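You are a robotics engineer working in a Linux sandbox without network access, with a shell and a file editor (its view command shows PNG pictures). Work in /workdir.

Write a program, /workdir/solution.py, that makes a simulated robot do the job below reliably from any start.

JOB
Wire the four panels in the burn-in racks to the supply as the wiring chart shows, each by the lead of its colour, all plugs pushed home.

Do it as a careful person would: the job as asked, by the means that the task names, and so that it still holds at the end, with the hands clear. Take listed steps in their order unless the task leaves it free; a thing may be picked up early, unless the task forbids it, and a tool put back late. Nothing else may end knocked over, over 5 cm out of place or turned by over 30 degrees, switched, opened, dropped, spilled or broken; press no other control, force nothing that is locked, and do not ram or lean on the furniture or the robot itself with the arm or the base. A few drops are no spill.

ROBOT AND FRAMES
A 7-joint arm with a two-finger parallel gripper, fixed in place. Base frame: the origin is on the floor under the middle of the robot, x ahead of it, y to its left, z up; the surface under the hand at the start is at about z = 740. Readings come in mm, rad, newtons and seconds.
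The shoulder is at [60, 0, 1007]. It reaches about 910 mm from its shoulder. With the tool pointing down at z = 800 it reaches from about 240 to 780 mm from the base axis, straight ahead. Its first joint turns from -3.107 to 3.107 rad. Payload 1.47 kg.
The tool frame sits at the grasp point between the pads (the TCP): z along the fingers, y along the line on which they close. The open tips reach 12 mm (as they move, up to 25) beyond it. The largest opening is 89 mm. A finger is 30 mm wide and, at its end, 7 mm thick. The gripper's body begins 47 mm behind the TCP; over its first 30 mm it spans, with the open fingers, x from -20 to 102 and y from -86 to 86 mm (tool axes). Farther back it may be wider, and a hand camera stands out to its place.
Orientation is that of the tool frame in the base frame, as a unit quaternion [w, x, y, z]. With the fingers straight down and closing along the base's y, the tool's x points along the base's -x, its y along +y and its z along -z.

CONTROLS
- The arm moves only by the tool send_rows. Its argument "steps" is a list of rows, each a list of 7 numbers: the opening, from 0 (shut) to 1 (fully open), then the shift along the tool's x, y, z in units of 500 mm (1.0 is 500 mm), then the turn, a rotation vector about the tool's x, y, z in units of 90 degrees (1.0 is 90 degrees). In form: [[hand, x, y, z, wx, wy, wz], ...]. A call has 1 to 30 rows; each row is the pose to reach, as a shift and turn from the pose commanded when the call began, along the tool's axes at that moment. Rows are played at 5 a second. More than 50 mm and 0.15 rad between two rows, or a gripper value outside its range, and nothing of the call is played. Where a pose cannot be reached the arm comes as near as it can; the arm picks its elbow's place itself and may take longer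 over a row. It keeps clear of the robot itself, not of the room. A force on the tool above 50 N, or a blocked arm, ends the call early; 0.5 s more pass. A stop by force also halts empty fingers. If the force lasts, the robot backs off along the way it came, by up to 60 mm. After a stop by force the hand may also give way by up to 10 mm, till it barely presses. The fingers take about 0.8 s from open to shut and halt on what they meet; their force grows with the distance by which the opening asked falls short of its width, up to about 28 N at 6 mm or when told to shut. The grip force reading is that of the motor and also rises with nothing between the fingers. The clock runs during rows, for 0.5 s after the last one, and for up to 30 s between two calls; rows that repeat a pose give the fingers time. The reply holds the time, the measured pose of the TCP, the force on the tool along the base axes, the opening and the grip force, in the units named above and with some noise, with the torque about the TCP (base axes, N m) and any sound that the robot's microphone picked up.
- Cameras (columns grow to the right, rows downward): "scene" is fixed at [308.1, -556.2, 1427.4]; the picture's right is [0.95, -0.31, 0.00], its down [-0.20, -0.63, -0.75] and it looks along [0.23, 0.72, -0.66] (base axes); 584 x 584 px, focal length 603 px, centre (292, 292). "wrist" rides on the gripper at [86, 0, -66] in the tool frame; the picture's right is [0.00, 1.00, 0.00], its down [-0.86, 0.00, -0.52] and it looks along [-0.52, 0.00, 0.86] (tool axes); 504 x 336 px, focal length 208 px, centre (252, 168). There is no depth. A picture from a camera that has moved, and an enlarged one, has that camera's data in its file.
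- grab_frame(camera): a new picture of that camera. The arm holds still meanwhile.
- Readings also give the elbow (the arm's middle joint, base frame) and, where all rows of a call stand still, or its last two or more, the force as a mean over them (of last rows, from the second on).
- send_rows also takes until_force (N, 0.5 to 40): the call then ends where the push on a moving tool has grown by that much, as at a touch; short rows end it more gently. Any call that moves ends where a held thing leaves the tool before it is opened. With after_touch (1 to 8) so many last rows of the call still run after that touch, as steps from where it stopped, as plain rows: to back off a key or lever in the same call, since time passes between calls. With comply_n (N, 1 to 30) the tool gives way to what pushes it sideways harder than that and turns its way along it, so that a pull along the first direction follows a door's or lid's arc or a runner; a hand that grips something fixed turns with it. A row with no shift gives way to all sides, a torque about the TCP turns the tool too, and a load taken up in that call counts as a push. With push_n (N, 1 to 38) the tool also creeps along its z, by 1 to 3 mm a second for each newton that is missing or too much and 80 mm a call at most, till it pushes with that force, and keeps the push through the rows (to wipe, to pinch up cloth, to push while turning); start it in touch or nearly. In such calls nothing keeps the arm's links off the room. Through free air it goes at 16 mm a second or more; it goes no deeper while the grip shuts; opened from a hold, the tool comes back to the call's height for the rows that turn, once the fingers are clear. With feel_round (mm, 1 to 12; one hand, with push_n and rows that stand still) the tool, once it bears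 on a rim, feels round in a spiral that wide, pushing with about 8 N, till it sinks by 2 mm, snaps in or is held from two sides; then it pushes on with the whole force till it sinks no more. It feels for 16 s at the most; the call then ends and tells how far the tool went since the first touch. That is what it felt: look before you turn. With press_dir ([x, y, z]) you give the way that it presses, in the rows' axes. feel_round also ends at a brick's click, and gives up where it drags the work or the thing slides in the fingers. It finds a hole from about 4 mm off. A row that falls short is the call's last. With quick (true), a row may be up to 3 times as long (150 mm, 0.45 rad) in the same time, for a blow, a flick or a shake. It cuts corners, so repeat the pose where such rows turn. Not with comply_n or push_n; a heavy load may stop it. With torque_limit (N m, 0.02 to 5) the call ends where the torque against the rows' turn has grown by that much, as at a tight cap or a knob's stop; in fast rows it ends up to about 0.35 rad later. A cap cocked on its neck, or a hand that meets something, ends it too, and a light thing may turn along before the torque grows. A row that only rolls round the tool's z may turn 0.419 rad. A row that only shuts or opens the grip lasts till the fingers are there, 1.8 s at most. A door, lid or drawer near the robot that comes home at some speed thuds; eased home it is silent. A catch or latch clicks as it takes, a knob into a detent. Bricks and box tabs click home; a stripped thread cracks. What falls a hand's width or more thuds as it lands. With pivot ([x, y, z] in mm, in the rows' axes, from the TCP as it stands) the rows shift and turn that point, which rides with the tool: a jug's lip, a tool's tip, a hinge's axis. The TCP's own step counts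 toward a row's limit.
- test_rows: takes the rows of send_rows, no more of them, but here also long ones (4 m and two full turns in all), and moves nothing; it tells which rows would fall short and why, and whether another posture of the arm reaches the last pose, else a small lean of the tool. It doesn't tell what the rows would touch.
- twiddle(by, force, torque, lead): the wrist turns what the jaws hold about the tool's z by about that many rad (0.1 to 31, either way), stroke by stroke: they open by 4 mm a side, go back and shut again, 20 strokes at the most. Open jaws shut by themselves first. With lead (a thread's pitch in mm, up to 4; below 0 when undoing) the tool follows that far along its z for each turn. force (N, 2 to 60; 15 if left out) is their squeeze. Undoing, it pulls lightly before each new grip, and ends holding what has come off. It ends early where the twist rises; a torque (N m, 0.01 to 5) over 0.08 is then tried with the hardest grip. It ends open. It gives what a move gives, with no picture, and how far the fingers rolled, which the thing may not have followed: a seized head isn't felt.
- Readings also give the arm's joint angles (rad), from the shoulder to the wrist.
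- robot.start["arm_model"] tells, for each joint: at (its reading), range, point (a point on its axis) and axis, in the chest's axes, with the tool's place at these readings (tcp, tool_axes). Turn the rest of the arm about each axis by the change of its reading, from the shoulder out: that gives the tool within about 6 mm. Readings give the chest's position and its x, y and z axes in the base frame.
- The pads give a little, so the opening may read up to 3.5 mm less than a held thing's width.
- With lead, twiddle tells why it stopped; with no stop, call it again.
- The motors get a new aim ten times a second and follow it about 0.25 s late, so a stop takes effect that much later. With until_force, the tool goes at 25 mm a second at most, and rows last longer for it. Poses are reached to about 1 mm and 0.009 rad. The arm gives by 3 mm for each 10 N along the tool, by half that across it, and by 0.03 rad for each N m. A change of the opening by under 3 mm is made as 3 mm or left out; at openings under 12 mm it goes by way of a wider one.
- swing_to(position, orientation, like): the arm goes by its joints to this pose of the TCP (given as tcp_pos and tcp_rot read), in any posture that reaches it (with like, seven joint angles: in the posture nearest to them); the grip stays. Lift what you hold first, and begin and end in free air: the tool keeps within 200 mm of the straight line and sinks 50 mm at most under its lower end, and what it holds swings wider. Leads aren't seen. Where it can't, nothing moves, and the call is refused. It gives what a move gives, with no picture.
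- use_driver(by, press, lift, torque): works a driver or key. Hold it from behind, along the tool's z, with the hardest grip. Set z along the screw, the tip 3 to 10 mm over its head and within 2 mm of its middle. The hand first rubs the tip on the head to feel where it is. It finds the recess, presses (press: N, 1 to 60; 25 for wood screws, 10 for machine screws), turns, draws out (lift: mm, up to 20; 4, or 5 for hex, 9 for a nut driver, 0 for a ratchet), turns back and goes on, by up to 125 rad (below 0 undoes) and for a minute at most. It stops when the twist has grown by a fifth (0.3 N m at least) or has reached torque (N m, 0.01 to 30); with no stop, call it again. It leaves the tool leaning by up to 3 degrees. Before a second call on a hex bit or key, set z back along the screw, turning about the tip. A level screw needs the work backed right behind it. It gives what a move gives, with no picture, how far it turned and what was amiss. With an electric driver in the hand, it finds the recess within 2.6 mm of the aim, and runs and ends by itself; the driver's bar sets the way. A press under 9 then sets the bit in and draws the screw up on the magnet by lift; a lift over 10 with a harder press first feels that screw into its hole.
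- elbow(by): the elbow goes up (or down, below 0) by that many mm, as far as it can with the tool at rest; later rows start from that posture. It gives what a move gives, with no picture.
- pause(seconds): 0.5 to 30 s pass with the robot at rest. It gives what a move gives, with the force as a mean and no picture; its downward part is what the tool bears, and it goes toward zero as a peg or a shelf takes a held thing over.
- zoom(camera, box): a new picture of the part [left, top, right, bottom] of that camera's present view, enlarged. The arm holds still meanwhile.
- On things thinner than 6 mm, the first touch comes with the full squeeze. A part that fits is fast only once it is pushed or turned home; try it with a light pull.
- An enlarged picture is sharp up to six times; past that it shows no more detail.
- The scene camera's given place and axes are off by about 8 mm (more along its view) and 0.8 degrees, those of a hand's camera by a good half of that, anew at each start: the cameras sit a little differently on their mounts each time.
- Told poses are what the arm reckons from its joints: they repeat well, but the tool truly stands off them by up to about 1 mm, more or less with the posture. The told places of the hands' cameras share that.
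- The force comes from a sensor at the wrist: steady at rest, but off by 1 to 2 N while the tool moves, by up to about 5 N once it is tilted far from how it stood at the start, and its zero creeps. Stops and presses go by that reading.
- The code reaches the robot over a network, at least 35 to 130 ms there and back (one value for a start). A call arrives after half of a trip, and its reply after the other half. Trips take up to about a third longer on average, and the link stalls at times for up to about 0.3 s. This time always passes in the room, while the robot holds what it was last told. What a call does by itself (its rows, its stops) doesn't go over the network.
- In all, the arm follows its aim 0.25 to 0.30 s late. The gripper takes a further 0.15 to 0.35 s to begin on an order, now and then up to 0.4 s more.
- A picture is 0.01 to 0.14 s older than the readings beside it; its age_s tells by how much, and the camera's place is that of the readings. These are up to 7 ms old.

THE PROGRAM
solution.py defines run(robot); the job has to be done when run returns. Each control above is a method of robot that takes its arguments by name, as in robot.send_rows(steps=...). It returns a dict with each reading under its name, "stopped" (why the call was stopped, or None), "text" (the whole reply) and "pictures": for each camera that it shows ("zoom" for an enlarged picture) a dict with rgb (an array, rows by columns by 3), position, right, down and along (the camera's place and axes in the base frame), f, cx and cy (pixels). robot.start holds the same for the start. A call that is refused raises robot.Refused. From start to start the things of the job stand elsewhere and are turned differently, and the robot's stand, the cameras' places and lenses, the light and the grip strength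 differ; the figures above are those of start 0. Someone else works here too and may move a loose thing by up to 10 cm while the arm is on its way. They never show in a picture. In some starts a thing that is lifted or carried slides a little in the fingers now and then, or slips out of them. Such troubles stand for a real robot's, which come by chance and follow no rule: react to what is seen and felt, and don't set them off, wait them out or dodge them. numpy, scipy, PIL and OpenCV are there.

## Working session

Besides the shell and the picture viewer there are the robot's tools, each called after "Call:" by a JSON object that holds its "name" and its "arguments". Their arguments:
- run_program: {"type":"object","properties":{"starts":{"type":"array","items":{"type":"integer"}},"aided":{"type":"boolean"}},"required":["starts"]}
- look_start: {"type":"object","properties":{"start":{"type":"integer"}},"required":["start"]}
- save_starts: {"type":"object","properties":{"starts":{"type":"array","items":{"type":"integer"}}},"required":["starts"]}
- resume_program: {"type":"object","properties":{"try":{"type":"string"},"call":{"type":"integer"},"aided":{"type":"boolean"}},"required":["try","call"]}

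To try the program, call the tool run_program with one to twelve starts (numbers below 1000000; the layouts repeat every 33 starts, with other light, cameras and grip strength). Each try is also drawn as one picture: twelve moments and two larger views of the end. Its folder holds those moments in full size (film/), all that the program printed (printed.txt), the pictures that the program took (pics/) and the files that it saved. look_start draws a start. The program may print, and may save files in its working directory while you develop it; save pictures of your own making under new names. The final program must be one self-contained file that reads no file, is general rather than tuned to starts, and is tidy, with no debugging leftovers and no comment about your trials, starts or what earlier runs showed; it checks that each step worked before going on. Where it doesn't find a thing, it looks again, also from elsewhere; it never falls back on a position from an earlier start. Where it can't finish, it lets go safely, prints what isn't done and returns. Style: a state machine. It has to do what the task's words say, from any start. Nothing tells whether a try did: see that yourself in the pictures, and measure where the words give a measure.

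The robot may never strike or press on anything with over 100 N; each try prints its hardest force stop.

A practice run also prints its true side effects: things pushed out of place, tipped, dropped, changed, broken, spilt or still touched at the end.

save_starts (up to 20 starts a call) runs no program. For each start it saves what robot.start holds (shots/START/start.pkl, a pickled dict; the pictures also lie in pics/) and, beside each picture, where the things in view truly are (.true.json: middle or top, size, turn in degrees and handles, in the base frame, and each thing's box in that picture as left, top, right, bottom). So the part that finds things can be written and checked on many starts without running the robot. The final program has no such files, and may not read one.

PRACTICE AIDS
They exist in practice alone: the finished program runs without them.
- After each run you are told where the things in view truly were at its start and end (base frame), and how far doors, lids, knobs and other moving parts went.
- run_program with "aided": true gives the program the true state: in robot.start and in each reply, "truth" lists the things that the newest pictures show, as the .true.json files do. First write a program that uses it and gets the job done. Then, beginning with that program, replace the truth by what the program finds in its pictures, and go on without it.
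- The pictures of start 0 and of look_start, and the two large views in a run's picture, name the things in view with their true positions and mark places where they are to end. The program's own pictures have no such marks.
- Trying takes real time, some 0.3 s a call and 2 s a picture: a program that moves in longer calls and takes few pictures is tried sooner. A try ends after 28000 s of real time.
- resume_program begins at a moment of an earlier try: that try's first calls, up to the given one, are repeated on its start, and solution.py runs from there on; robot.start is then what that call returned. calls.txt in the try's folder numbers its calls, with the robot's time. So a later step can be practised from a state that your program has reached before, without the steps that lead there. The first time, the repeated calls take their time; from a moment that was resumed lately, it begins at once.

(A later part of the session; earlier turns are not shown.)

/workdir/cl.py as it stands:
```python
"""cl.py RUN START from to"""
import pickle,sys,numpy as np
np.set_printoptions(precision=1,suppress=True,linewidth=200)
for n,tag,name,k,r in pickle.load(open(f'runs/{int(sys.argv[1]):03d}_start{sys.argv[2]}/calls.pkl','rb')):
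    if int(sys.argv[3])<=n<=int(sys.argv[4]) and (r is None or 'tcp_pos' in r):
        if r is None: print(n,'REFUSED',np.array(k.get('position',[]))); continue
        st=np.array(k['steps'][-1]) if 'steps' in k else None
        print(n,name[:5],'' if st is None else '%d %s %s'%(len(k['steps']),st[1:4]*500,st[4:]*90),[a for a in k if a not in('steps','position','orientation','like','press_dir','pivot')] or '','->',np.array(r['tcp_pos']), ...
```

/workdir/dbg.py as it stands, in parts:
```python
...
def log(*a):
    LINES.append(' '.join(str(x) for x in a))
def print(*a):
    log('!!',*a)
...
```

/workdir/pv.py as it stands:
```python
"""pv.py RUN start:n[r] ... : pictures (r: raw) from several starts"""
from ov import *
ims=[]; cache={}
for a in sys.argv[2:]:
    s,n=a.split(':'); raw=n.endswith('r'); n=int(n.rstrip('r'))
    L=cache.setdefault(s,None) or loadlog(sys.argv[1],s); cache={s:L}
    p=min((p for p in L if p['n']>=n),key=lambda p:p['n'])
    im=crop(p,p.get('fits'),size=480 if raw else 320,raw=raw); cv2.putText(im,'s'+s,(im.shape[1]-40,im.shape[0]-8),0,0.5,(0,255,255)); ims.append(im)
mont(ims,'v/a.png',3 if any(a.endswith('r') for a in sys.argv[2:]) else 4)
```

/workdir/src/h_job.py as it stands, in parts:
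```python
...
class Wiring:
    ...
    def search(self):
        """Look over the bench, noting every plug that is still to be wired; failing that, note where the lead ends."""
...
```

View /workdir/runs/029_start8/film.png

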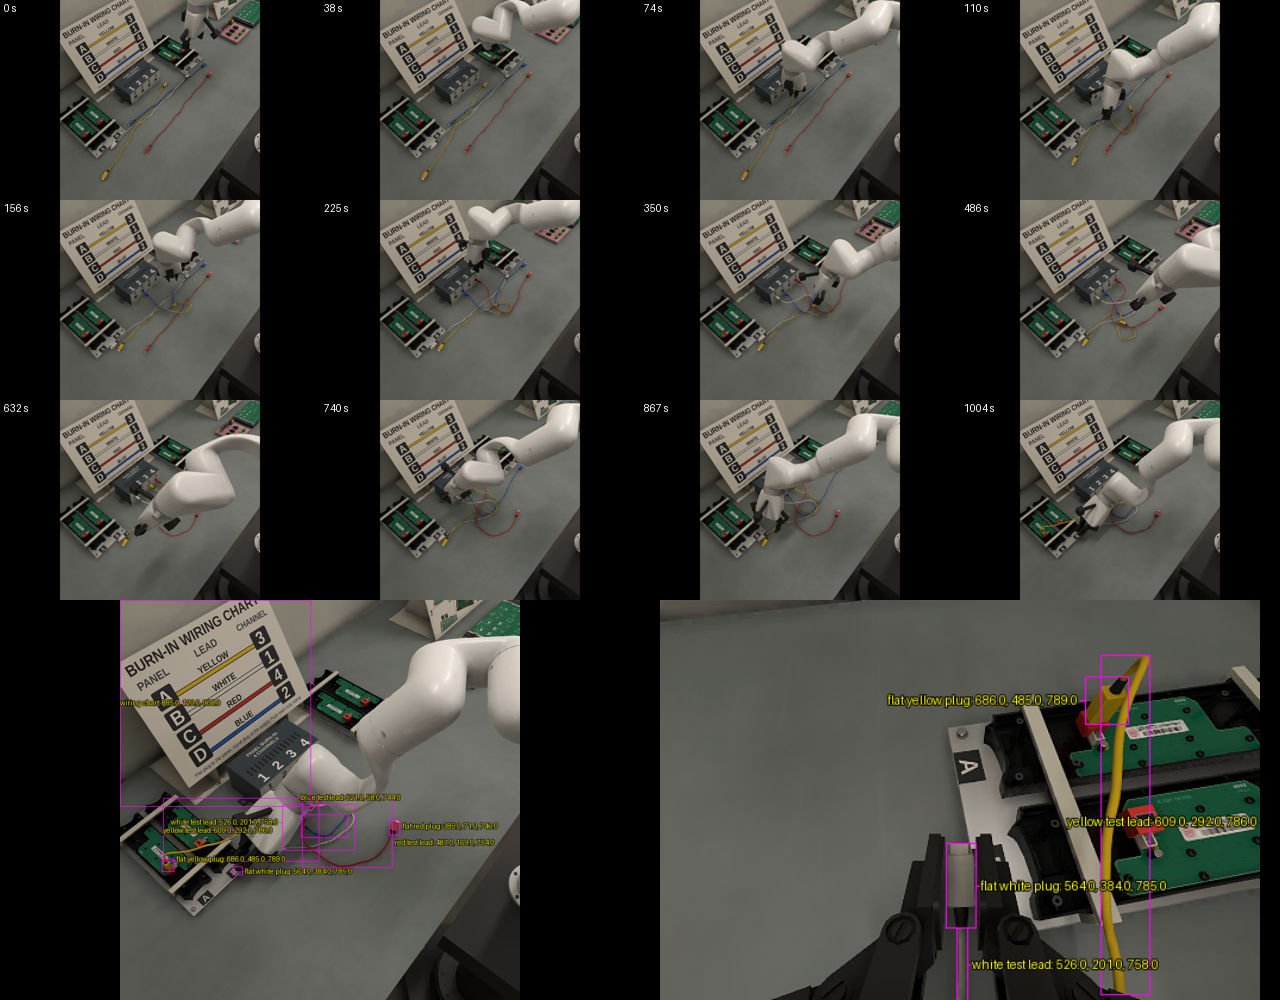

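```bash
cd /workdir && cat > t30.py <<'E'
import glob,re,sys
for d in sorted(glob.glob('runs/02[2-9]_start*')+glob.glob('runs/0[3-9]?_start*')):
    if sys.argv[1:] and d[5:8] not in sys.argv[1:]: continue
    try: L=[l.rstrip() for l in open(d+'/log.txt') if 'fit#' not in l]
    except: continue
    for i,l in enumerate(L):
        if l.strip()=='crowded':
            name=next(x for x in L[i::-1] if ' locate ' in x)
            rest=[]
            for x in L[i+1:i+12]:
                if ' locate ' in x or 'search' in x or 'release' in x: break
                rest.append(re.sub(r' +',' ',x.strip())[:42])
            z=re.search(r'at \[ *[-\d.]+ +[-\d.]+ +([\d.]+)',L[i+1])
            print(d[5:],name.split()[0],'R' if 'channel' in name else 'F',z and z[1],'|'.join(r for r in rest[1:] if not re.match(r'#\d+ (grasp|carry|insert|recover)$|block',r)))
E
python t30.py 026 027 028 029
```

```text
027_start0 #46 R 746. width 12.1|press [-1.1 -0.3 1. ] [ 0.1 0.2 -0.1] ['sn
027_start0 #106 R 746. width 12.1|press [-0.9 -0.3 0.7] [-0. -0. 0.1] ['snap
027_start1 #188 R 748.8 width 11.5|press [-0.4 -0. -0.6] [ 0.1 0.1 -0.2] ['sn
027_start11 #107 R 746. width 12.0|#124 heard None the held thing left the to|!! carry: a move ended early: the held thi
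027_start11 #127 R 746. width 11.7|press [ 1.4 -0.2 -0.1] [0. 0. 0.1] ['snap'
027_start11 #167 R 746. width 12.0|#185 heard thud the held thing left the to|!! carry: a move ended early: the held thi
027_start11 #223 F 746. width 15.3|press [ 0.7 1.4 -0.2] [ 0.1 0.1 -0. ] ['th
027_start2 #44 R 746. width 11.8|press [-0.9 0.3 0.4] [-0.2 0.3 0.1] ['snap
027_start2 #105 R 746. width 11.8|press [-1.9 -0.2 1.1] [0.1 0.1 0.2] ['snap
027_start2 #136 R 746. width 11.8|press [-1.9 -0.1 0.9] [ 0.1 0.1 -0.2] ['sn
027_start4 #237 F 746. width 15.0|press [-1.9 0.7 0.9] [-0.1 0.2 -0.3] ['sna
027_start4 #360 F 746. width 14.7|press [1.3 0.5 1.3] [0.1 0.3 0.2] ['snap']
027_start5 #74 R 746. width 11.6|press [0.3 0.4 0. ] [-0.1 0.2 0.1] ['snap'
027_start8 #119 R 747.4 width 0.0|!! grasp: the fingers closed to 0.0 mm
027_start8 #170 R 746. width 0.0|!! grasp: the fingers closed to 0.0 mm
027_start8 #187 R 746. width 3.3|!! grasp: the fingers closed to 3.3 mm
027_start8 #206 R 746. width 0.0|!! grasp: the fingers closed to 0.0 mm
027_start8 #256 R 746. width 11.6|press [-0.6 -0.8 -0.3] [ 0. 0. -0.1] ['sna
027_start8 #287 R 746. width 11.6|#306 heard None the held thing left the to|!! carry: a move ended early: the held thi
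027_start8 #483 F 747.5 width 11.9|press [-0.1 0.5 -0.2] [0.1 0.1 0.2] ['snap
027_start9 #101 R 746. width 11.6|press [-0.1 -0.8 0.5] [0.1 0. 0.2] ['snap'
027_start9 #133 R 746. width 11.6|press [ 0.3 -0.9 0.4] [0.1 0.3 0.2] ['snap
028_start2 #352 R 746. width 11.8|press [-2.5 0.1 0.3] [0.1 0.3 0. ] ['snap'
028_start2 #384 R 746. width 11.0|#409 lay_down|lay [520. 72.6 746. ] -121 3
028_start4 #432 R 746. width 11.9|#450 lay_down|lay [540. 74.3 746. ] 118 3|#453 heard thud the held thing left the to|!! lay_down: a move ended early: the held 
028_start4 #531 R 746. width 11.5|press [-1.4 -0.7 0.5] [ 0. 0.1 -0.3] ['thu
029_start13 #73 R 746. width 11.9|press [ 0.5 -0.6 0.4] [ 0. 0. -0.2] ['snap
029_start2 #44 R 746. width 11.8|press [-1.1 0.2 0.8] [ 0.1 -0. -0.1] ['sna
029_start8 #69 R 748.6 width 11.2|#101 heard None stopped in row 1: the held|press [ 4.8 -1.2 4.5] [-0. -0.1 0.2] []|!! insert: the plug did not snap in; it st
029_start8 #105 R 747.8 width 0.0|!! grasp: the fingers closed to 0.0 mm
029_start8 #182 R 746. width 11.9|press [-0.8 -0.1 0.2] [ 0. 0.1 -0.1] ['sna
029_start8 #220 R 746. width 9.9|!! grasp: the fingers closed to 9.9 mm
029_start8 #286 R 746. width 11.9|!! grasp: the plug has slid in the fingers|#302 lay_down|lay [480. 214.7 746. ] 18 3
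029_start8 #308 R 751. width 0.0|!! grasp: the fingers closed to 0.0 mm
029_start8 #327 R 747.9 #343 heard None stopped in row 3: the held|width 0.0|!! grasp: a move ended early: stopped in r
029_start8 #382 R 748.4 #397 heard None stopped in row 4: the held|width 0.0|!! grasp: a move ended early: stopped in r
029_start8 #407 R 748.2 width 0.0|!! grasp: the fingers closed to 0.0 mm
029_start8 #424 R 747.8 width 11.6|press [ 0.2 0. -0.1] [ 0.1 -0. -0.2] ['sna
029_start9 #73 R 746. width 11.6|press [-0.2 -0.5 0.3] [0.2 0.1 0.4] ['snap
029_start9 #136 R 746. width 12.0|press [ 0.3 -0.2 0.1] [ 0. -0.1 0. ] ['sna
```

```bash
cd /workdir && grep -v 'fit#' runs/029_start8/log.txt | sed -n '90,260p' | grep -v recover | cut -c1-150
```

```text
#327 locate yellow lead to channel 3
   crowded
   at [475.5 212.4 747.9] yaw 17 ([476.0, 213.0, 748.0], -74.0) 12.0 tilt 0
#334 grasp 
      #343 heard None stopped in row 3: the held thing left the tool; the commanded pose is now the measured one [-0.4, 0.2, -0.4]
   width 0.0
!! grasp: a move ended early: stopped in row 3: the held thing left the tool; the commanded pose is now the measured one
#346 search yellow lead to channel 3
#354 locate yellow lead to channel 3
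   at [474.1 213.  748. ] yaw 17 ([475.0, 213.0, 748.0], -74.0) 12.0 tilt 0
#360 tow yellow lead to channel 3
   pinch [461.1 246.5 779.4] plug [474.1 213.  748. ]
   to [420.  286.5 768. ] [440.8 258.2 746. ]
   pinched 0.0 [461.6 246.3 779.7] 22.8
!! tow: the fingers missed the lead
#375 search yellow lead to channel 3
#382 locate yellow lead to channel 3
   crowded
   at [474.3 213.1 748.4] yaw 17 ([475.0, 213.0, 748.0], -74.0) 12.0 tilt 0
#388 grasp 
      #397 heard None stopped in row 4: the held thing left the tool; the commanded pose is now the measured one [-0.3, 0.1, -0.1]
   width 0.0
!! grasp: a move ended early: stopped in row 4: the held thing left the tool; the commanded pose is now the measured one
#400 search yellow lead to channel 3
#407 locate yellow lead to channel 3
   crowded
   at [473.5 211.8 748.2] yaw 17 ([474.0, 212.0, 749.0], -74.0) 12.0 tilt 0
#413 grasp 
   width 0.0
!! grasp: the fingers closed to 0.0 mm
#424 locate yellow lead to channel 3
   crowded
   at [472.6 213.3 747.8] yaw 18 ([473.0, 214.0, 748.0], -73.0) 12.0 tilt 0
#431 grasp 
   width 11.6
#441 carry 
#446 insert 
      press [ 0.2  0.  -0.1] [ 0.1 -0.  -0.2] ['snap']
#456 release 
#458 search blue lead to channel 2
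#468 locate blue lead to channel 2
!! locate: what lies there does not look like a plug
#473 search blue lead to channel 2
#482 locate blue lead to channel 2
!! locate: what lies there does not look like a plug
#487 search blue lead to channel 2
#496 locate blue lead to channel 2
!! locate: what lies there does not look like a plug
#501 search blue lead to channel 2
#510 locate blue lead to channel 2
!! locate: the plug there is the lead's other end
#515 search blue lead to channel 2
#525 locate blue lead to channel 2
!! locate: the plug there is the lead's other end
#530 search blue lead to channel 2
#540 locate blue lead to channel 2
!! locate: the plug there is the lead's other end
#545 search blue lead to channel 2
#551 locate blue lead to channel 2
!! locate: what lies there does not look like a plug
#556 search blue lead to channel 2
#566 locate blue lead to channel 2
!! locate: what lies there does not look like a plug
#571 search blue lead to channel 2
#581 locate blue lead to channel 2
!! locate: what lies there does not look like a plug
#586 search blue lead to channel 2
#592 locate blue lead to channel 2
!! locate: the plug there is the lead's other end
#597 search blue lead to channel 2
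#607 locate blue lead to channel 2
!! locate: the plug there is the lead's other end
#612 locate yellow lead to panel A
   at [537.9 390.7 746. ] yaw 105 ([539.0, 390.0, 746.0], -20.0) 15.0 tilt 55
#620 grasp 
   width 26.4
!! grasp: something is under the fingers
#628 locate blue lead to panel D
!! locate: what lies there does not look like a plug
#637 locate yellow lead to panel A
   at [537.9 391.6 746. ] yaw 106 ([539.0, 390.0, 746.0], -20.0) 15.0 tilt 55
#645 grasp 
   width 27.1
!! grasp: something is under the fingers
#653 locate yellow lead to panel A
   at [537.9 391.6 746. ] yaw 106 ([539.0, 391.0, 746.0], -21.0) 15.0 tilt 55
#659 grasp 
   width 27.1
!! grasp: something is under the fingers
#667 locate yellow lead to panel A
   at [537.6 391.9 746. ] yaw 106 ([539.0, 391.0, 746.0], -22.0) 15.0 tilt 55
#673 tow yellow lead to panel A
   pinch [555.7 245.  765.8] plug [537.6 391.9 746. ]
   to [500. 165. 768.] [524.1 310.4 746. ]
   pinched 3.3 [555.8 245.2 766.3] 27.9
#694 search yellow lead to panel A
      #696 heard thud  [0.3, 0.2, -0.1]
#701 locate yellow lead to panel A
   at [437.7 300.4 747.5] yaw 36 ([437.0, 300.0, 748.0], 125.0) 15.0 tilt 40
#707 grasp 
   width 15.2
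#717 carry 
      #717 REFUSED swing_to it found no way there; nothing moved [429.5 294.5 927.9] [ 0.1  0.2  0.5  2.4 -2.6  0.1  2.5] [-0.8 -0.2  1.2  2.3 -2.2 -0
      block 0.5
#726 insert 
      press [ 0.8 -0.3 -0. ] [0.1 0.2 0.2] ['thud', 'snap']
#738 release 
#740 locate white lead to panel B
   at [564.  385.4 746. ] yaw 80 ([564.0, 385.0, 746.0], 165.0) 15.0 tilt 55
#749 grasp 
   width 15.2
#760 carry 
!! CAP
```

```bash
cd /workdir && python pv.py 29 8:311r 8:470r 8:471r 8:472r 8:513r 8:514r 8:618r 8:626r 8:635r && python cl.py 29 8 620 628; sed -n '/^#468 /,/^#473/p;/^#510 /,/^#515/p' runs/029_start8/log.txt
```

```text
621 send_ 3 [0. 0. 0.] [0. 0. 0.]  -> [453.6 358.2 835.5] [ 0.  -0.2 -0.1] 26.7  
622 swing   -> [540.7 381.3 806.7] [-0.2  0.1 -0.4] 26.7  
623 send_ 2 [-21.3   0.   14.9] [0. 0. 0.]  -> [540.8 381.1 781.2] [-0.1  0.4  0.4] 26.7  
625 send_ 3 [-6.6  0.   4.6] [0. 0. 0.] ['until_force'] -> [540.6 381.2 777.8] [-0.4  0.2  0.4] 26.4  stopped in row 3: the force on the tool chang
626 send_ 3 [0. 0. 0.] [0. 0. 0.]  -> [540.7 381.4 777.8] [-0.4  0.4  0.2] 26.4  
627 send_ 3 [ 24.6   0.  -17.2] [0. 0. 0.] ['until_force'] -> [540.1 380.5 807.1] [-0.2  0.2  0. ] 26.7  
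628 send_ 8 [ 21.  -56.4 -39.7] [0. 0. 0.] ['until_force'] -> [491.3 346.7 847.8] [ 0.2  0.5 -0.1] 26.7  
#468 locate blue lead to channel 2
      fit#473 round 12.0 0.24 0.99 [ 0.2 -0.   1.7] [-0.  0.  0.]
      fit#473 round 12.0 0.25 0.99 [ 0.4 -0.1  1.6] [-7.4  0.7  0. ]
      fit#473 round 12.0 0.22 0.99 [ 0.1 -0.  -0.9] [-1.6 -4.9 -0.1]
      fit#473 round 12.0 0.25 0.99 [ 0.7 -0.3  2.1] [-4.6  1.1  2.4]
      fit#473 flat 15.0 0.17 0.99 [ 0.6 -1.2  2. ] [-0.  -0.  -3.7]
      fit#473 flat 15.0 0.18 0.99 [ 0.6 -1.2  1.6] [ 2.9 -1.6 -3.3]
      fit#473 flat 15.0 0.14 0.99 [ 0.7 -0.6 -1.6] [ 9.9  0.8 -0.1]
      fit#473 flat 15.0 0.16 0.99 [ 1.9 -1.6  0.7] [11.2  1.1  1.7]
      fit#473 flat 12.0 0.26 0.99 [ 0.3 -0.3  2.1] [-0.   0.  -0.6]
      fit#473 flat 12.0 0.24 0.99 [ 1.1 -0.4  1.5] [ 1.4 -6.7  0.4]
      fit#473 flat 12.0 0.26 0.99 [ 0.6 -0.5  4.3] [0.4 9.1 1.9]
      fit#473 flat 12.0 0.27 0.99 [ 0.8 -0.4  2. ] [ 0.8 -2.1  1.8]
!! locate: what lies there does not look like a plug
#473 recover 
#510 locate blue lead to channel 2
      fit#515 round 12.0 0.25 0.99 [ 0.3 -0.   1.1] [ 0.  -0.  -0.2]
      fit#515 round 12.0 0.26 1.00 [0.5 0.  1.4] [-4.3  0.7  0.1]
      fit#515 round 12.0 0.26 0.99 [ 0.5 -0.5  5.4] [-7.4  8.1  2.7]
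      fit#515 round 12.0 0.26 0.99 [ 0.4 -0.4  2.1] [-7.2  0.6  2.2]
      fit#515 flat 15.0 0.19 1.00 [ 0.4 -1.   1.7] [-0.   0.  -3.1]
      fit#515 flat 15.0 0.20 0.99 [ 0.6 -0.9  1.4] [ 4.9  1.4 -2.5]
      fit#515 flat 15.0 0.19 0.99 [ 0.7 -0.8 -0.7] [ 6.4 -4.  -1.1]
      fit#515 flat 15.0 0.16 0.99 [ 2.  -1.5  1.2] [8.6 0.1 1.6]
      fit#515 flat 12.0 0.27 0.99 [ 0.4 -0.2  2. ] [-0.   0.  -0.3]
      fit#515 flat 12.0 0.25 0.99 [ 2.1 -0.2  2. ] [ 0.6 -5.1  0.5]
      fit#515 flat 12.0 0.27 0.99 [ 0.8 -0.3  3.7] [0.6 9.  2.1]
      fit#515 flat 12.0 0.28 0.99 [ 1.2 -0.4  1.6] [-0.6  0.3  1.9]
!! locate: the plug there is the lead's other end
#515 recover 
```

View /workdir/v/a.png

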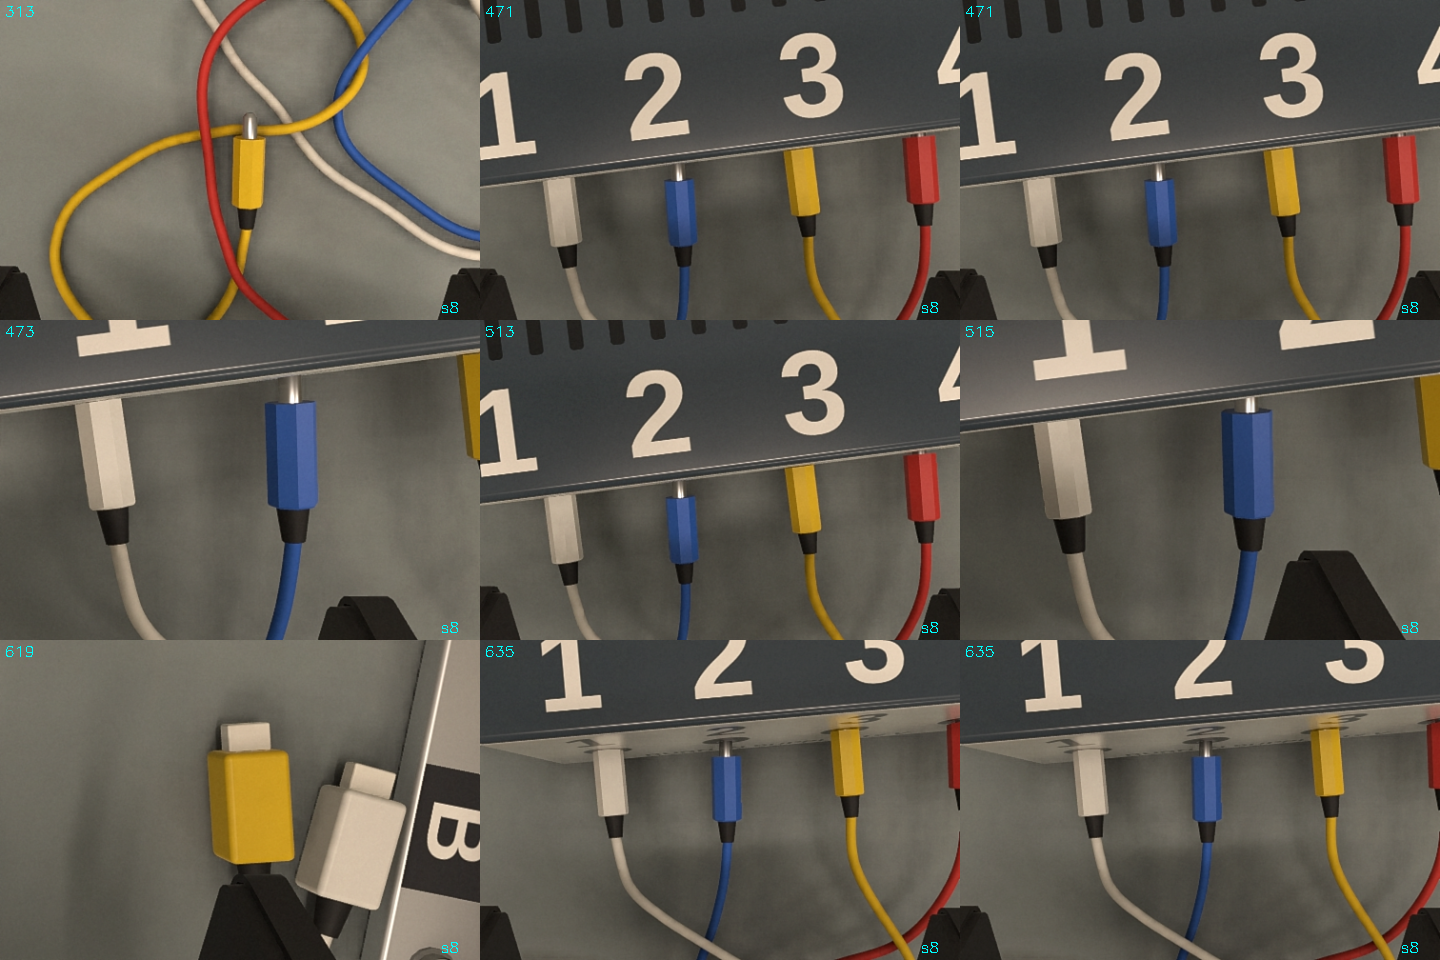

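```bash
cd /workdir && for d in runs/02[5-9]_start*; do echo -n "${d:5} "; grep -h '   width' $d/log.txt | awk '{printf "%s ", $2}'; echo; done; sed -n 1,200p src/c_fix.py | head -170; cat src/b_view.py
```

```text
025_start2 
026_start0 
027_start0 12.1 11.7 12.1 11.7 14.7 15.2 12.1 14.7 15.2 12.1 12.1 
027_start1 11.5 11.5 11.5 12.0 11.5 14.7 15.2 14.7 14.7 14.7 
027_start11 11.7 11.7 12.0 11.7 12.0 12.0 15.3 15.3 15.3 15.3 15.3 
027_start2 11.8 11.8 11.8 11.8 15.2 12.2 15.2 15.2 14.8 
027_start4 11.5 11.5 11.5 11.5 14.7 15.0 11.9 14.7 
027_start5 11.6 11.6 11.6 12.1 14.8 12.1 15.1 12.1 
027_start8 11.9 0.0 11.6 0.0 3.3 0.0 11.6 11.6 11.6 15.2 11.9 14.9 14.9 
027_start9 11.6 11.6 11.6 11.6 14.8 12.0 12.0 
028_start0 14.7 12.1 14.7 15.2 12.1 11.7 12.1 11.7 
028_start11 15.3 15.3 15.3 15.3 14.7 15.3 14.7 11.7 11.7 11.7 
028_start2 14.8 15.2 15.2 14.8 14.8 15.2 12.2 11.8 11.0 11.8 23.9 23.9 24.3 23.9 23.6 23.9 23.6 
028_start4 14.7 14.7 11.9 11.9 15.0 11.9 11.5 11.9 11.5 11.5 14.7 
028_start8 14.9 14.9 11.9 14.9 
028_start9 15.2 15.2 14.8 12.0 14.8 12.0 12.0 12.0 12.0 
029_start0 11.7 11.7 12.1 11.7 15.2 15.2 12.1 14.7 12.1 12.1 
029_start11 11.7 11.7 11.7 11.7 11.7 14.7 12.0 15.3 15.3 14.7 
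029_start12 11.5 12.1 11.5 11.5 12.1 14.9 14.9 14.9 14.9 
029_start13 11.6 11.9 11.6 11.9 14.9 14.9 11.9 11.9 14.9 14.9 
029_start2 11.8 12.2 11.8 12.2 14.8 15.2 15.2 12.2 15.2 15.2 
029_start4 11.5 11.5 11.5 11.9 14.7 14.7 14.7 14.7 14.7 
029_start8 11.2 0.0 11.6 11.9 9.9 11.9 0.0 0.0 0.0 0.0 11.6 26.4 27.1 27.1 15.2 15.2 
029_start9 11.6 11.6 11.6 12.0 14.8 12.0 14.8 14.8 15.2 15.2 
# ---------------------------------------------------------------- fixtures

SLOT_HEIGHT, SLOT_PITCH, BLOCK_WIDTH = 35.5, 82.0, 17.0
HOLE_HEIGHT, HOLE_PITCH = 40.0, 48.0
GLYPHS = {
    "A": "..##.. ..##.. .####. .#..#. .####. ###### #....#",
    "B": "#####. ##..## ##..## #####. ##..## ##..## #####.",
    "C": ".####. ##..## ##.... ##.... ##.... ##..## .####.",
    "D": "####.. ##.### ##..## ##..## ##..## ##.### ####..",
    "1": ".###.. ####.. ..##.. ..##.. ..##.. ..##.. ######",
    "2": ".####. ##..## ....## ...##. .###.. ##.... ######",
    "3": ".####. ##..## ....## ..###. ....## ##..## .####.",
    "4": "...##. ..###. .####. .#.##. ##.##. ###### ...##.",
}


def find_racks(view):
    """Rough middles of the racks: pairs of red socket blocks on green boards."""
    boards = tone(view.rgb, "green") > 0.5
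    blocks = [view.on_level(middle_of(blob), TABLE + SLOT_HEIGHT - 5)
              for blob in blobs(grown(tone(view.rgb, "red") > 0.5, 1), 16)
              if (grown(blob, 3) & boards).sum() > 0.12 * blob.sum()]
    return [(a + b) / 2 for a, b in itertools.combinations(blocks, 2)
            if abs(np.linalg.norm(a - b) - SLOT_PITCH) < 12 and abs(a[0] - b[0]) < 40]


def find_slots(view, near):
    """Pixel places of a rack's two slots, the left one first, or None."""
    red = tone(view.rgb, "red") > 0.5
    redness = view.rgb[..., 0] - view.rgb[..., 1:].mean(axis=2)
    found = []
    for blob in blobs(ndimage.binary_fill_holes(red) & ~red, 20):
        inner = grown(blob, 2)
        rim = np.median(redness[grown(inner, 1) & ~inner])
        uv = middle_of(ramp(redness / max(rim, 1.0), 0.8, 0.2) * inner)
        outline = view.on_level(np.argwhere(blob)[:, ::-1], TABLE + SLOT_HEIGHT)[:, :2]
        short, long = sorted(cv2.minAreaRect(outline.astype(np.float32))[1])
        place = view.on_level(uv, TABLE + SLOT_HEIGHT)
        if 2 < short < 9.5 and 8 < long < 16 and np.linalg.norm(place - near) < 110:
            found.append((place, uv))
    found.sort(key=lambda item: -item[0][1])
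    for a, b in itertools.combinations(found, 2):
        if abs(np.linalg.norm(a[0] - b[0]) - SLOT_PITCH) < 7:
            return np.array([a[1], b[1]])
    return None


def block_offset(view, block):
    """How far along the pose's y a slot's red block is seen from there; 0 where it is partly hidden."""
    sides = np.arange(-16, 16.1, 0.2)
    redness = view.rgb[..., 0] - view.rgb[..., 1:].max(axis=2)
    profile = sample(redness, view.project(block.point(grid([-1.5, 0, 1.5], sides, [6]).reshape(3, -1, 3)))).max(axis=0)
    red = sides[profile > 0.4 * np.percentile(profile, 75)]
    return (red[0] + red[-1]) / 2 if len(red) and abs(red[-1] - red[0] - BLOCK_WIDTH) < 1 else 0.0


def find_holes(view):
    """Pixel places of the supply's four round sockets, from left to right, or None."""
    bright = view.rgb.mean(axis=2)
    share = bright / (ndimage.grey_closing(bright, size=(45, 45)) + 1)
    found = []
    for blob in blobs(ndimage.binary_fill_holes(share < 0.65), 60):
        outline = max(cv2.findContours(blob.astype(np.uint8), cv2.RETR_EXTERNAL, cv2.CHAIN_APPROX_NONE)[0], key=len)
        if len(outline) < 12 or blob.sum() > 2500:
            continue
        wide, high = cv2.fitEllipse(outline)[1]
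        if abs(np.pi * (wide + 1) * (high + 1) / 4 / blob.sum() - 1) < 0.07:
            core = ndimage.binary_erosion(blob, iterations=2)
            uv = middle_of(np.maximum(ramp(share, 0.85, 0.45) * grown(blob, 2), core))
            found.append((view.on_level(uv, TABLE + HOLE_HEIGHT), uv))
    found.sort(key=lambda item: -item[0][1])
    for four in itertools.combinations(found[:20], 4):
        steps = np.diff([place for place, _ in four], axis=0)
        if np.abs(steps - steps.mean(axis=0)).max() < 2.5 and abs(np.linalg.norm(steps[1]) - HOLE_PITCH) < 6:
            return np.array([uv for _, uv in four])
    return None


def triangulate(mount, sightings, heights):
    """Fit the camera's mount and the sockets' places to all sightings: (view, socket numbers, pixels)."""
    places = np.zeros((len(heights), 3))
    for view, numbers, uv in sightings:
        places[numbers] = view.on_level(uv, TABLE + heights[numbers[0]])

    def misses(x):
        mount.set(x[:6])
        points = x[6:].reshape(-1, 3)
        seen = [(view.project(points[numbers]) - uv).ravel() / view.pixels_per_mm(points[numbers[0]])
                for view, numbers, uv in sightings]
        level = (points[:, 2] - TABLE - heights) / 6
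        gaps = np.linalg.norm(points[[0, 2, 4]] - points[[1, 3, 7]], axis=1)
        spacing = gaps - [SLOT_PITCH, SLOT_PITCH, 3 * HOLE_PITCH]
        return np.concatenate(seen + [x[:3] / 25, x[3:6] / 3, level, spacing])

    fit = least_squares(misses, np.r_[np.zeros(6), places.ravel()], loss="soft_l1", f_scale=0.5)
    return fit.x[6:].reshape(-1, 3), float(np.sqrt(np.mean(misses(fit.x) ** 2)))


def glyph_scores(patch, names):
    """How well the bright sign in the middle of a patch matches each of these glyphs."""
    patch = cv2.normalize(patch, None, 0, 255, cv2.NORM_MINMAX).astype(np.uint8)
    mask = cv2.threshold(patch, 0, 1, cv2.THRESH_BINARY + cv2.THRESH_OTSU)[1]
    inside = [blob for blob in blobs(mask, 0.015 * mask.size) if blob.sum() == blob[1:-1, 1:-1].sum()]
    if not inside:
        return np.zeros(len(names))
    sign = max(inside, key=np.sum)
    sign = sign[ndimage.find_objects(sign.astype(int))[0]].astype(np.float32)
    sign = cv2.resize(sign, (6, 7), interpolation=cv2.INTER_AREA).ravel()
    shapes = [[cell == "#" for cell in GLYPHS[name].replace(" ", "")] for name in names]
    return np.nan_to_num([np.corrcoef(sign, shape)[0, 1] for shape in shapes])


def label_scores(view, centre, right, up, names, dark=False):
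    """Glyph scores of a label that spans centre +- right and +- up."""
    across, down = np.meshgrid(np.linspace(-1, 1, 72), np.linspace(-1, 1, 72))
    points = centre + across[..., None] * right - down[..., None] * up
    if not view.sees(centre, 8):
        return np.zeros(len(names))
    return glyph_scores(sample(view.rgb, view.project(points)).mean(axis=2) * (-1 if dark else 1), names)


def assign(scores, names):
    """Give each of four signs its own name; None where the signs leave a doubt."""
    scores = np.asarray(scores)
    rows, columns = linear_sum_assignment(-scores)
    best = scores[rows, columns]
    return [names[k] for k in columns] if np.sort(best)[1] > 0.55 else None


def read_chart(view):
    """The chart's rows as (panel, colour, channel), or None."""
    value = view.rgb.max(axis=2)
    dark = value < 0.5 * np.percentile(value, 85)
    solid = ndimage.binary_opening(ndimage.binary_fill_holes(dark), np.ones((19, 19)))
    tiles = []
    for blob in blobs(solid, 400):
        wide, high = cv2.boundingRect(blob.astype(np.uint8))[2:]
        surround = grown(blob, 6) & ~grown(blob, 3)
        if 0.7 < wide / high < 1.7 and 0.7 * wide * high < blob.sum() < 4500 and dark[surround].mean() < 0.25:
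            slant = np.polyfit(*np.nonzero(blob), 1)[0]
            square = np.stack(np.meshgrid(*[np.linspace(-0.5, 0.5, 72)] * 2), axis=-1)
            patch = sample(np.where(blob, value, np.percentile(value[blob], 20)).astype(np.float32),
                           middle_of(blob) + square @ [[blob.sum() / high, 0], [slant * high, high]])
            if glyph_scores(patch, GLYPHS).max() > 0.55:
                tiles.append((middle_of(blob), patch))
    if len(tiles) != 8:
        return None
    tiles.sort(key=lambda tile: tile[0][0])
    left, right = (sorted(side, key=lambda tile: tile[0][1]) for side in (tiles[:4], tiles[4:]))
    panels = assign([glyph_scores(patch, "ABCD") for _, patch in left], "ABCD")
    channels = assign([glyph_scores(patch, "1234") for _, patch in right], "1234")
    bars = np.array([np.linspace(a[0], b[0], 30)[6:-6] for a, b in zip(left, right)])
    bands = bars[:, None] + grid([0], np.linspace(-0.35, 0.35, 15))[:, None] * np.linalg.norm(left[1][0] - left[0][0])
    tones = np.array([sample(tone(view.rgb, name), bands).mean(axis=2).max(axis=1) for name in COLOURS[:3]]).T
    colours = assign(np.c_[tones, 1 - tones.max(axis=1)], COLOURS)
    return list(zip(panels, colours, channels)) if panels and colours and channels else None


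# ---------------------------------------------------------------- pictures

CAMERA_ON_HAND = Pose(np.array([86.0, 0.0, -66.0]),
                      np.array([[0.0, -0.856, -0.517], [1.0, 0.0, 0.0], [0.0, -0.517, 0.856]]))
HUES = {"red": (2, 20), "yellow": (49, 20), "green": (152, 30), "blue": (220, 22)}


class Mount:
    """How the hand camera truly sits, relative to its told place."""

    def __init__(self):
        self.set(np.zeros(6))

    def set(self, values):
        self.error = Pose(np.array(values[:3]), Rotation.from_rotvec(np.radians(values[3:6])).as_matrix())


class View:
    """A picture of the hand camera with its geometry."""

    def __init__(self, picture, mount):
        self.rgb = np.asarray(picture["rgb"], np.float32)
        axes = np.stack([picture[k] for k in ("right", "down", "along")], axis=1)
        self.told = Pose(np.asarray(picture["position"], float), axes)
        self.mount = mount
        self.f = float(picture["f"])
        self.centre = np.array([picture["cx"], picture["cy"]], float) - 0.5

    @property
    def eye(self):
        return self.told @ self.mount.error

    def project(self, points):
        local = self.eye.local(points)
        return self.centre + self.f * local[..., :2] / np.maximum(local[..., 2:], 1.0)

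    def sees(self, points, margin=0):
        uv = self.project(points)
        return np.all((uv >= margin) & (uv < np.array(self.rgb.shape[1::-1]) - margin), axis=-1)

    def on_level(self, uv, z):
        eye, flat = self.eye, (np.asarray(uv, float) - self.centre) / self.f
        rays = np.concatenate([flat, np.ones_like(flat[..., :1])], axis=-1) @ eye.axes.T
        return eye.at + rays * (z - eye.at[2]) / np.minimum(rays[..., 2:], -1e-3)

    def pixels_per_mm(self, point):
        return self.f / self.eye.local(point)[2]


def sample(image, uv):
    """The image's values at these pixel places."""
    rows = np.ascontiguousarray(uv, np.float32).reshape(-1, uv.shape[-2], 2)
    parts = [cv2.remap(image, rows[k:k + 30000], None, cv2.INTER_LINEAR, borderMode=cv2.BORDER_REPLICATE)
             for k in range(0, len(rows), 30000)]
    return np.concatenate(parts).reshape(uv.shape[:-1] + image.shape[2:])


def ramp(x, low, high):
    return np.clip((x - low) / (high - low), 0.0, 1.0).astype(np.float32)


def tone(rgb, name, grey=None):
    """How much each pixel is of that colour, 0 to 1; grey is the brightness of the bench."""
    hue, saturation, value = cv2.split(cv2.cvtColor(rgb + 2.0, cv2.COLOR_RGB2HSV))
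    if name in HUES:
        middle, width = HUES[name]
        near = ramp(np.abs((hue - middle + 180) % 360 - 180), width + 4, width - 4)
        return near * ramp(saturation, 0.33, 0.52) * ramp(value, 14, 30)
    if name == "white":
        return ramp(value / grey, 1.15, 1.45) * ramp(saturation, 0.36, 0.26)
    return ramp(value / grey, 0.72, 0.48)


def blobs(mask, least):
    """The connected parts of a mask that have at least so many pixels."""
    labels, count = ndimage.label(mask)
    sizes = np.bincount(labels.ravel(), minlength=count + 1)
    return [labels == k for k in range(1, count + 1) if sizes[k] >= least]


def middle_of(weights):
    return np.array(ndimage.center_of_mass(weights)[::-1])


def grown(mask, by):
    disc = cv2.getStructuringElement(cv2.MORPH_ELLIPSE, (2 * int(by) + 1,) * 2)
    return cv2.dilate(mask.astype(np.uint8), disc) > 0

grep: runs/025_start2/log.txt: No such file or directory
grep: runs/026_start0/log.txt: No such file or directory
```

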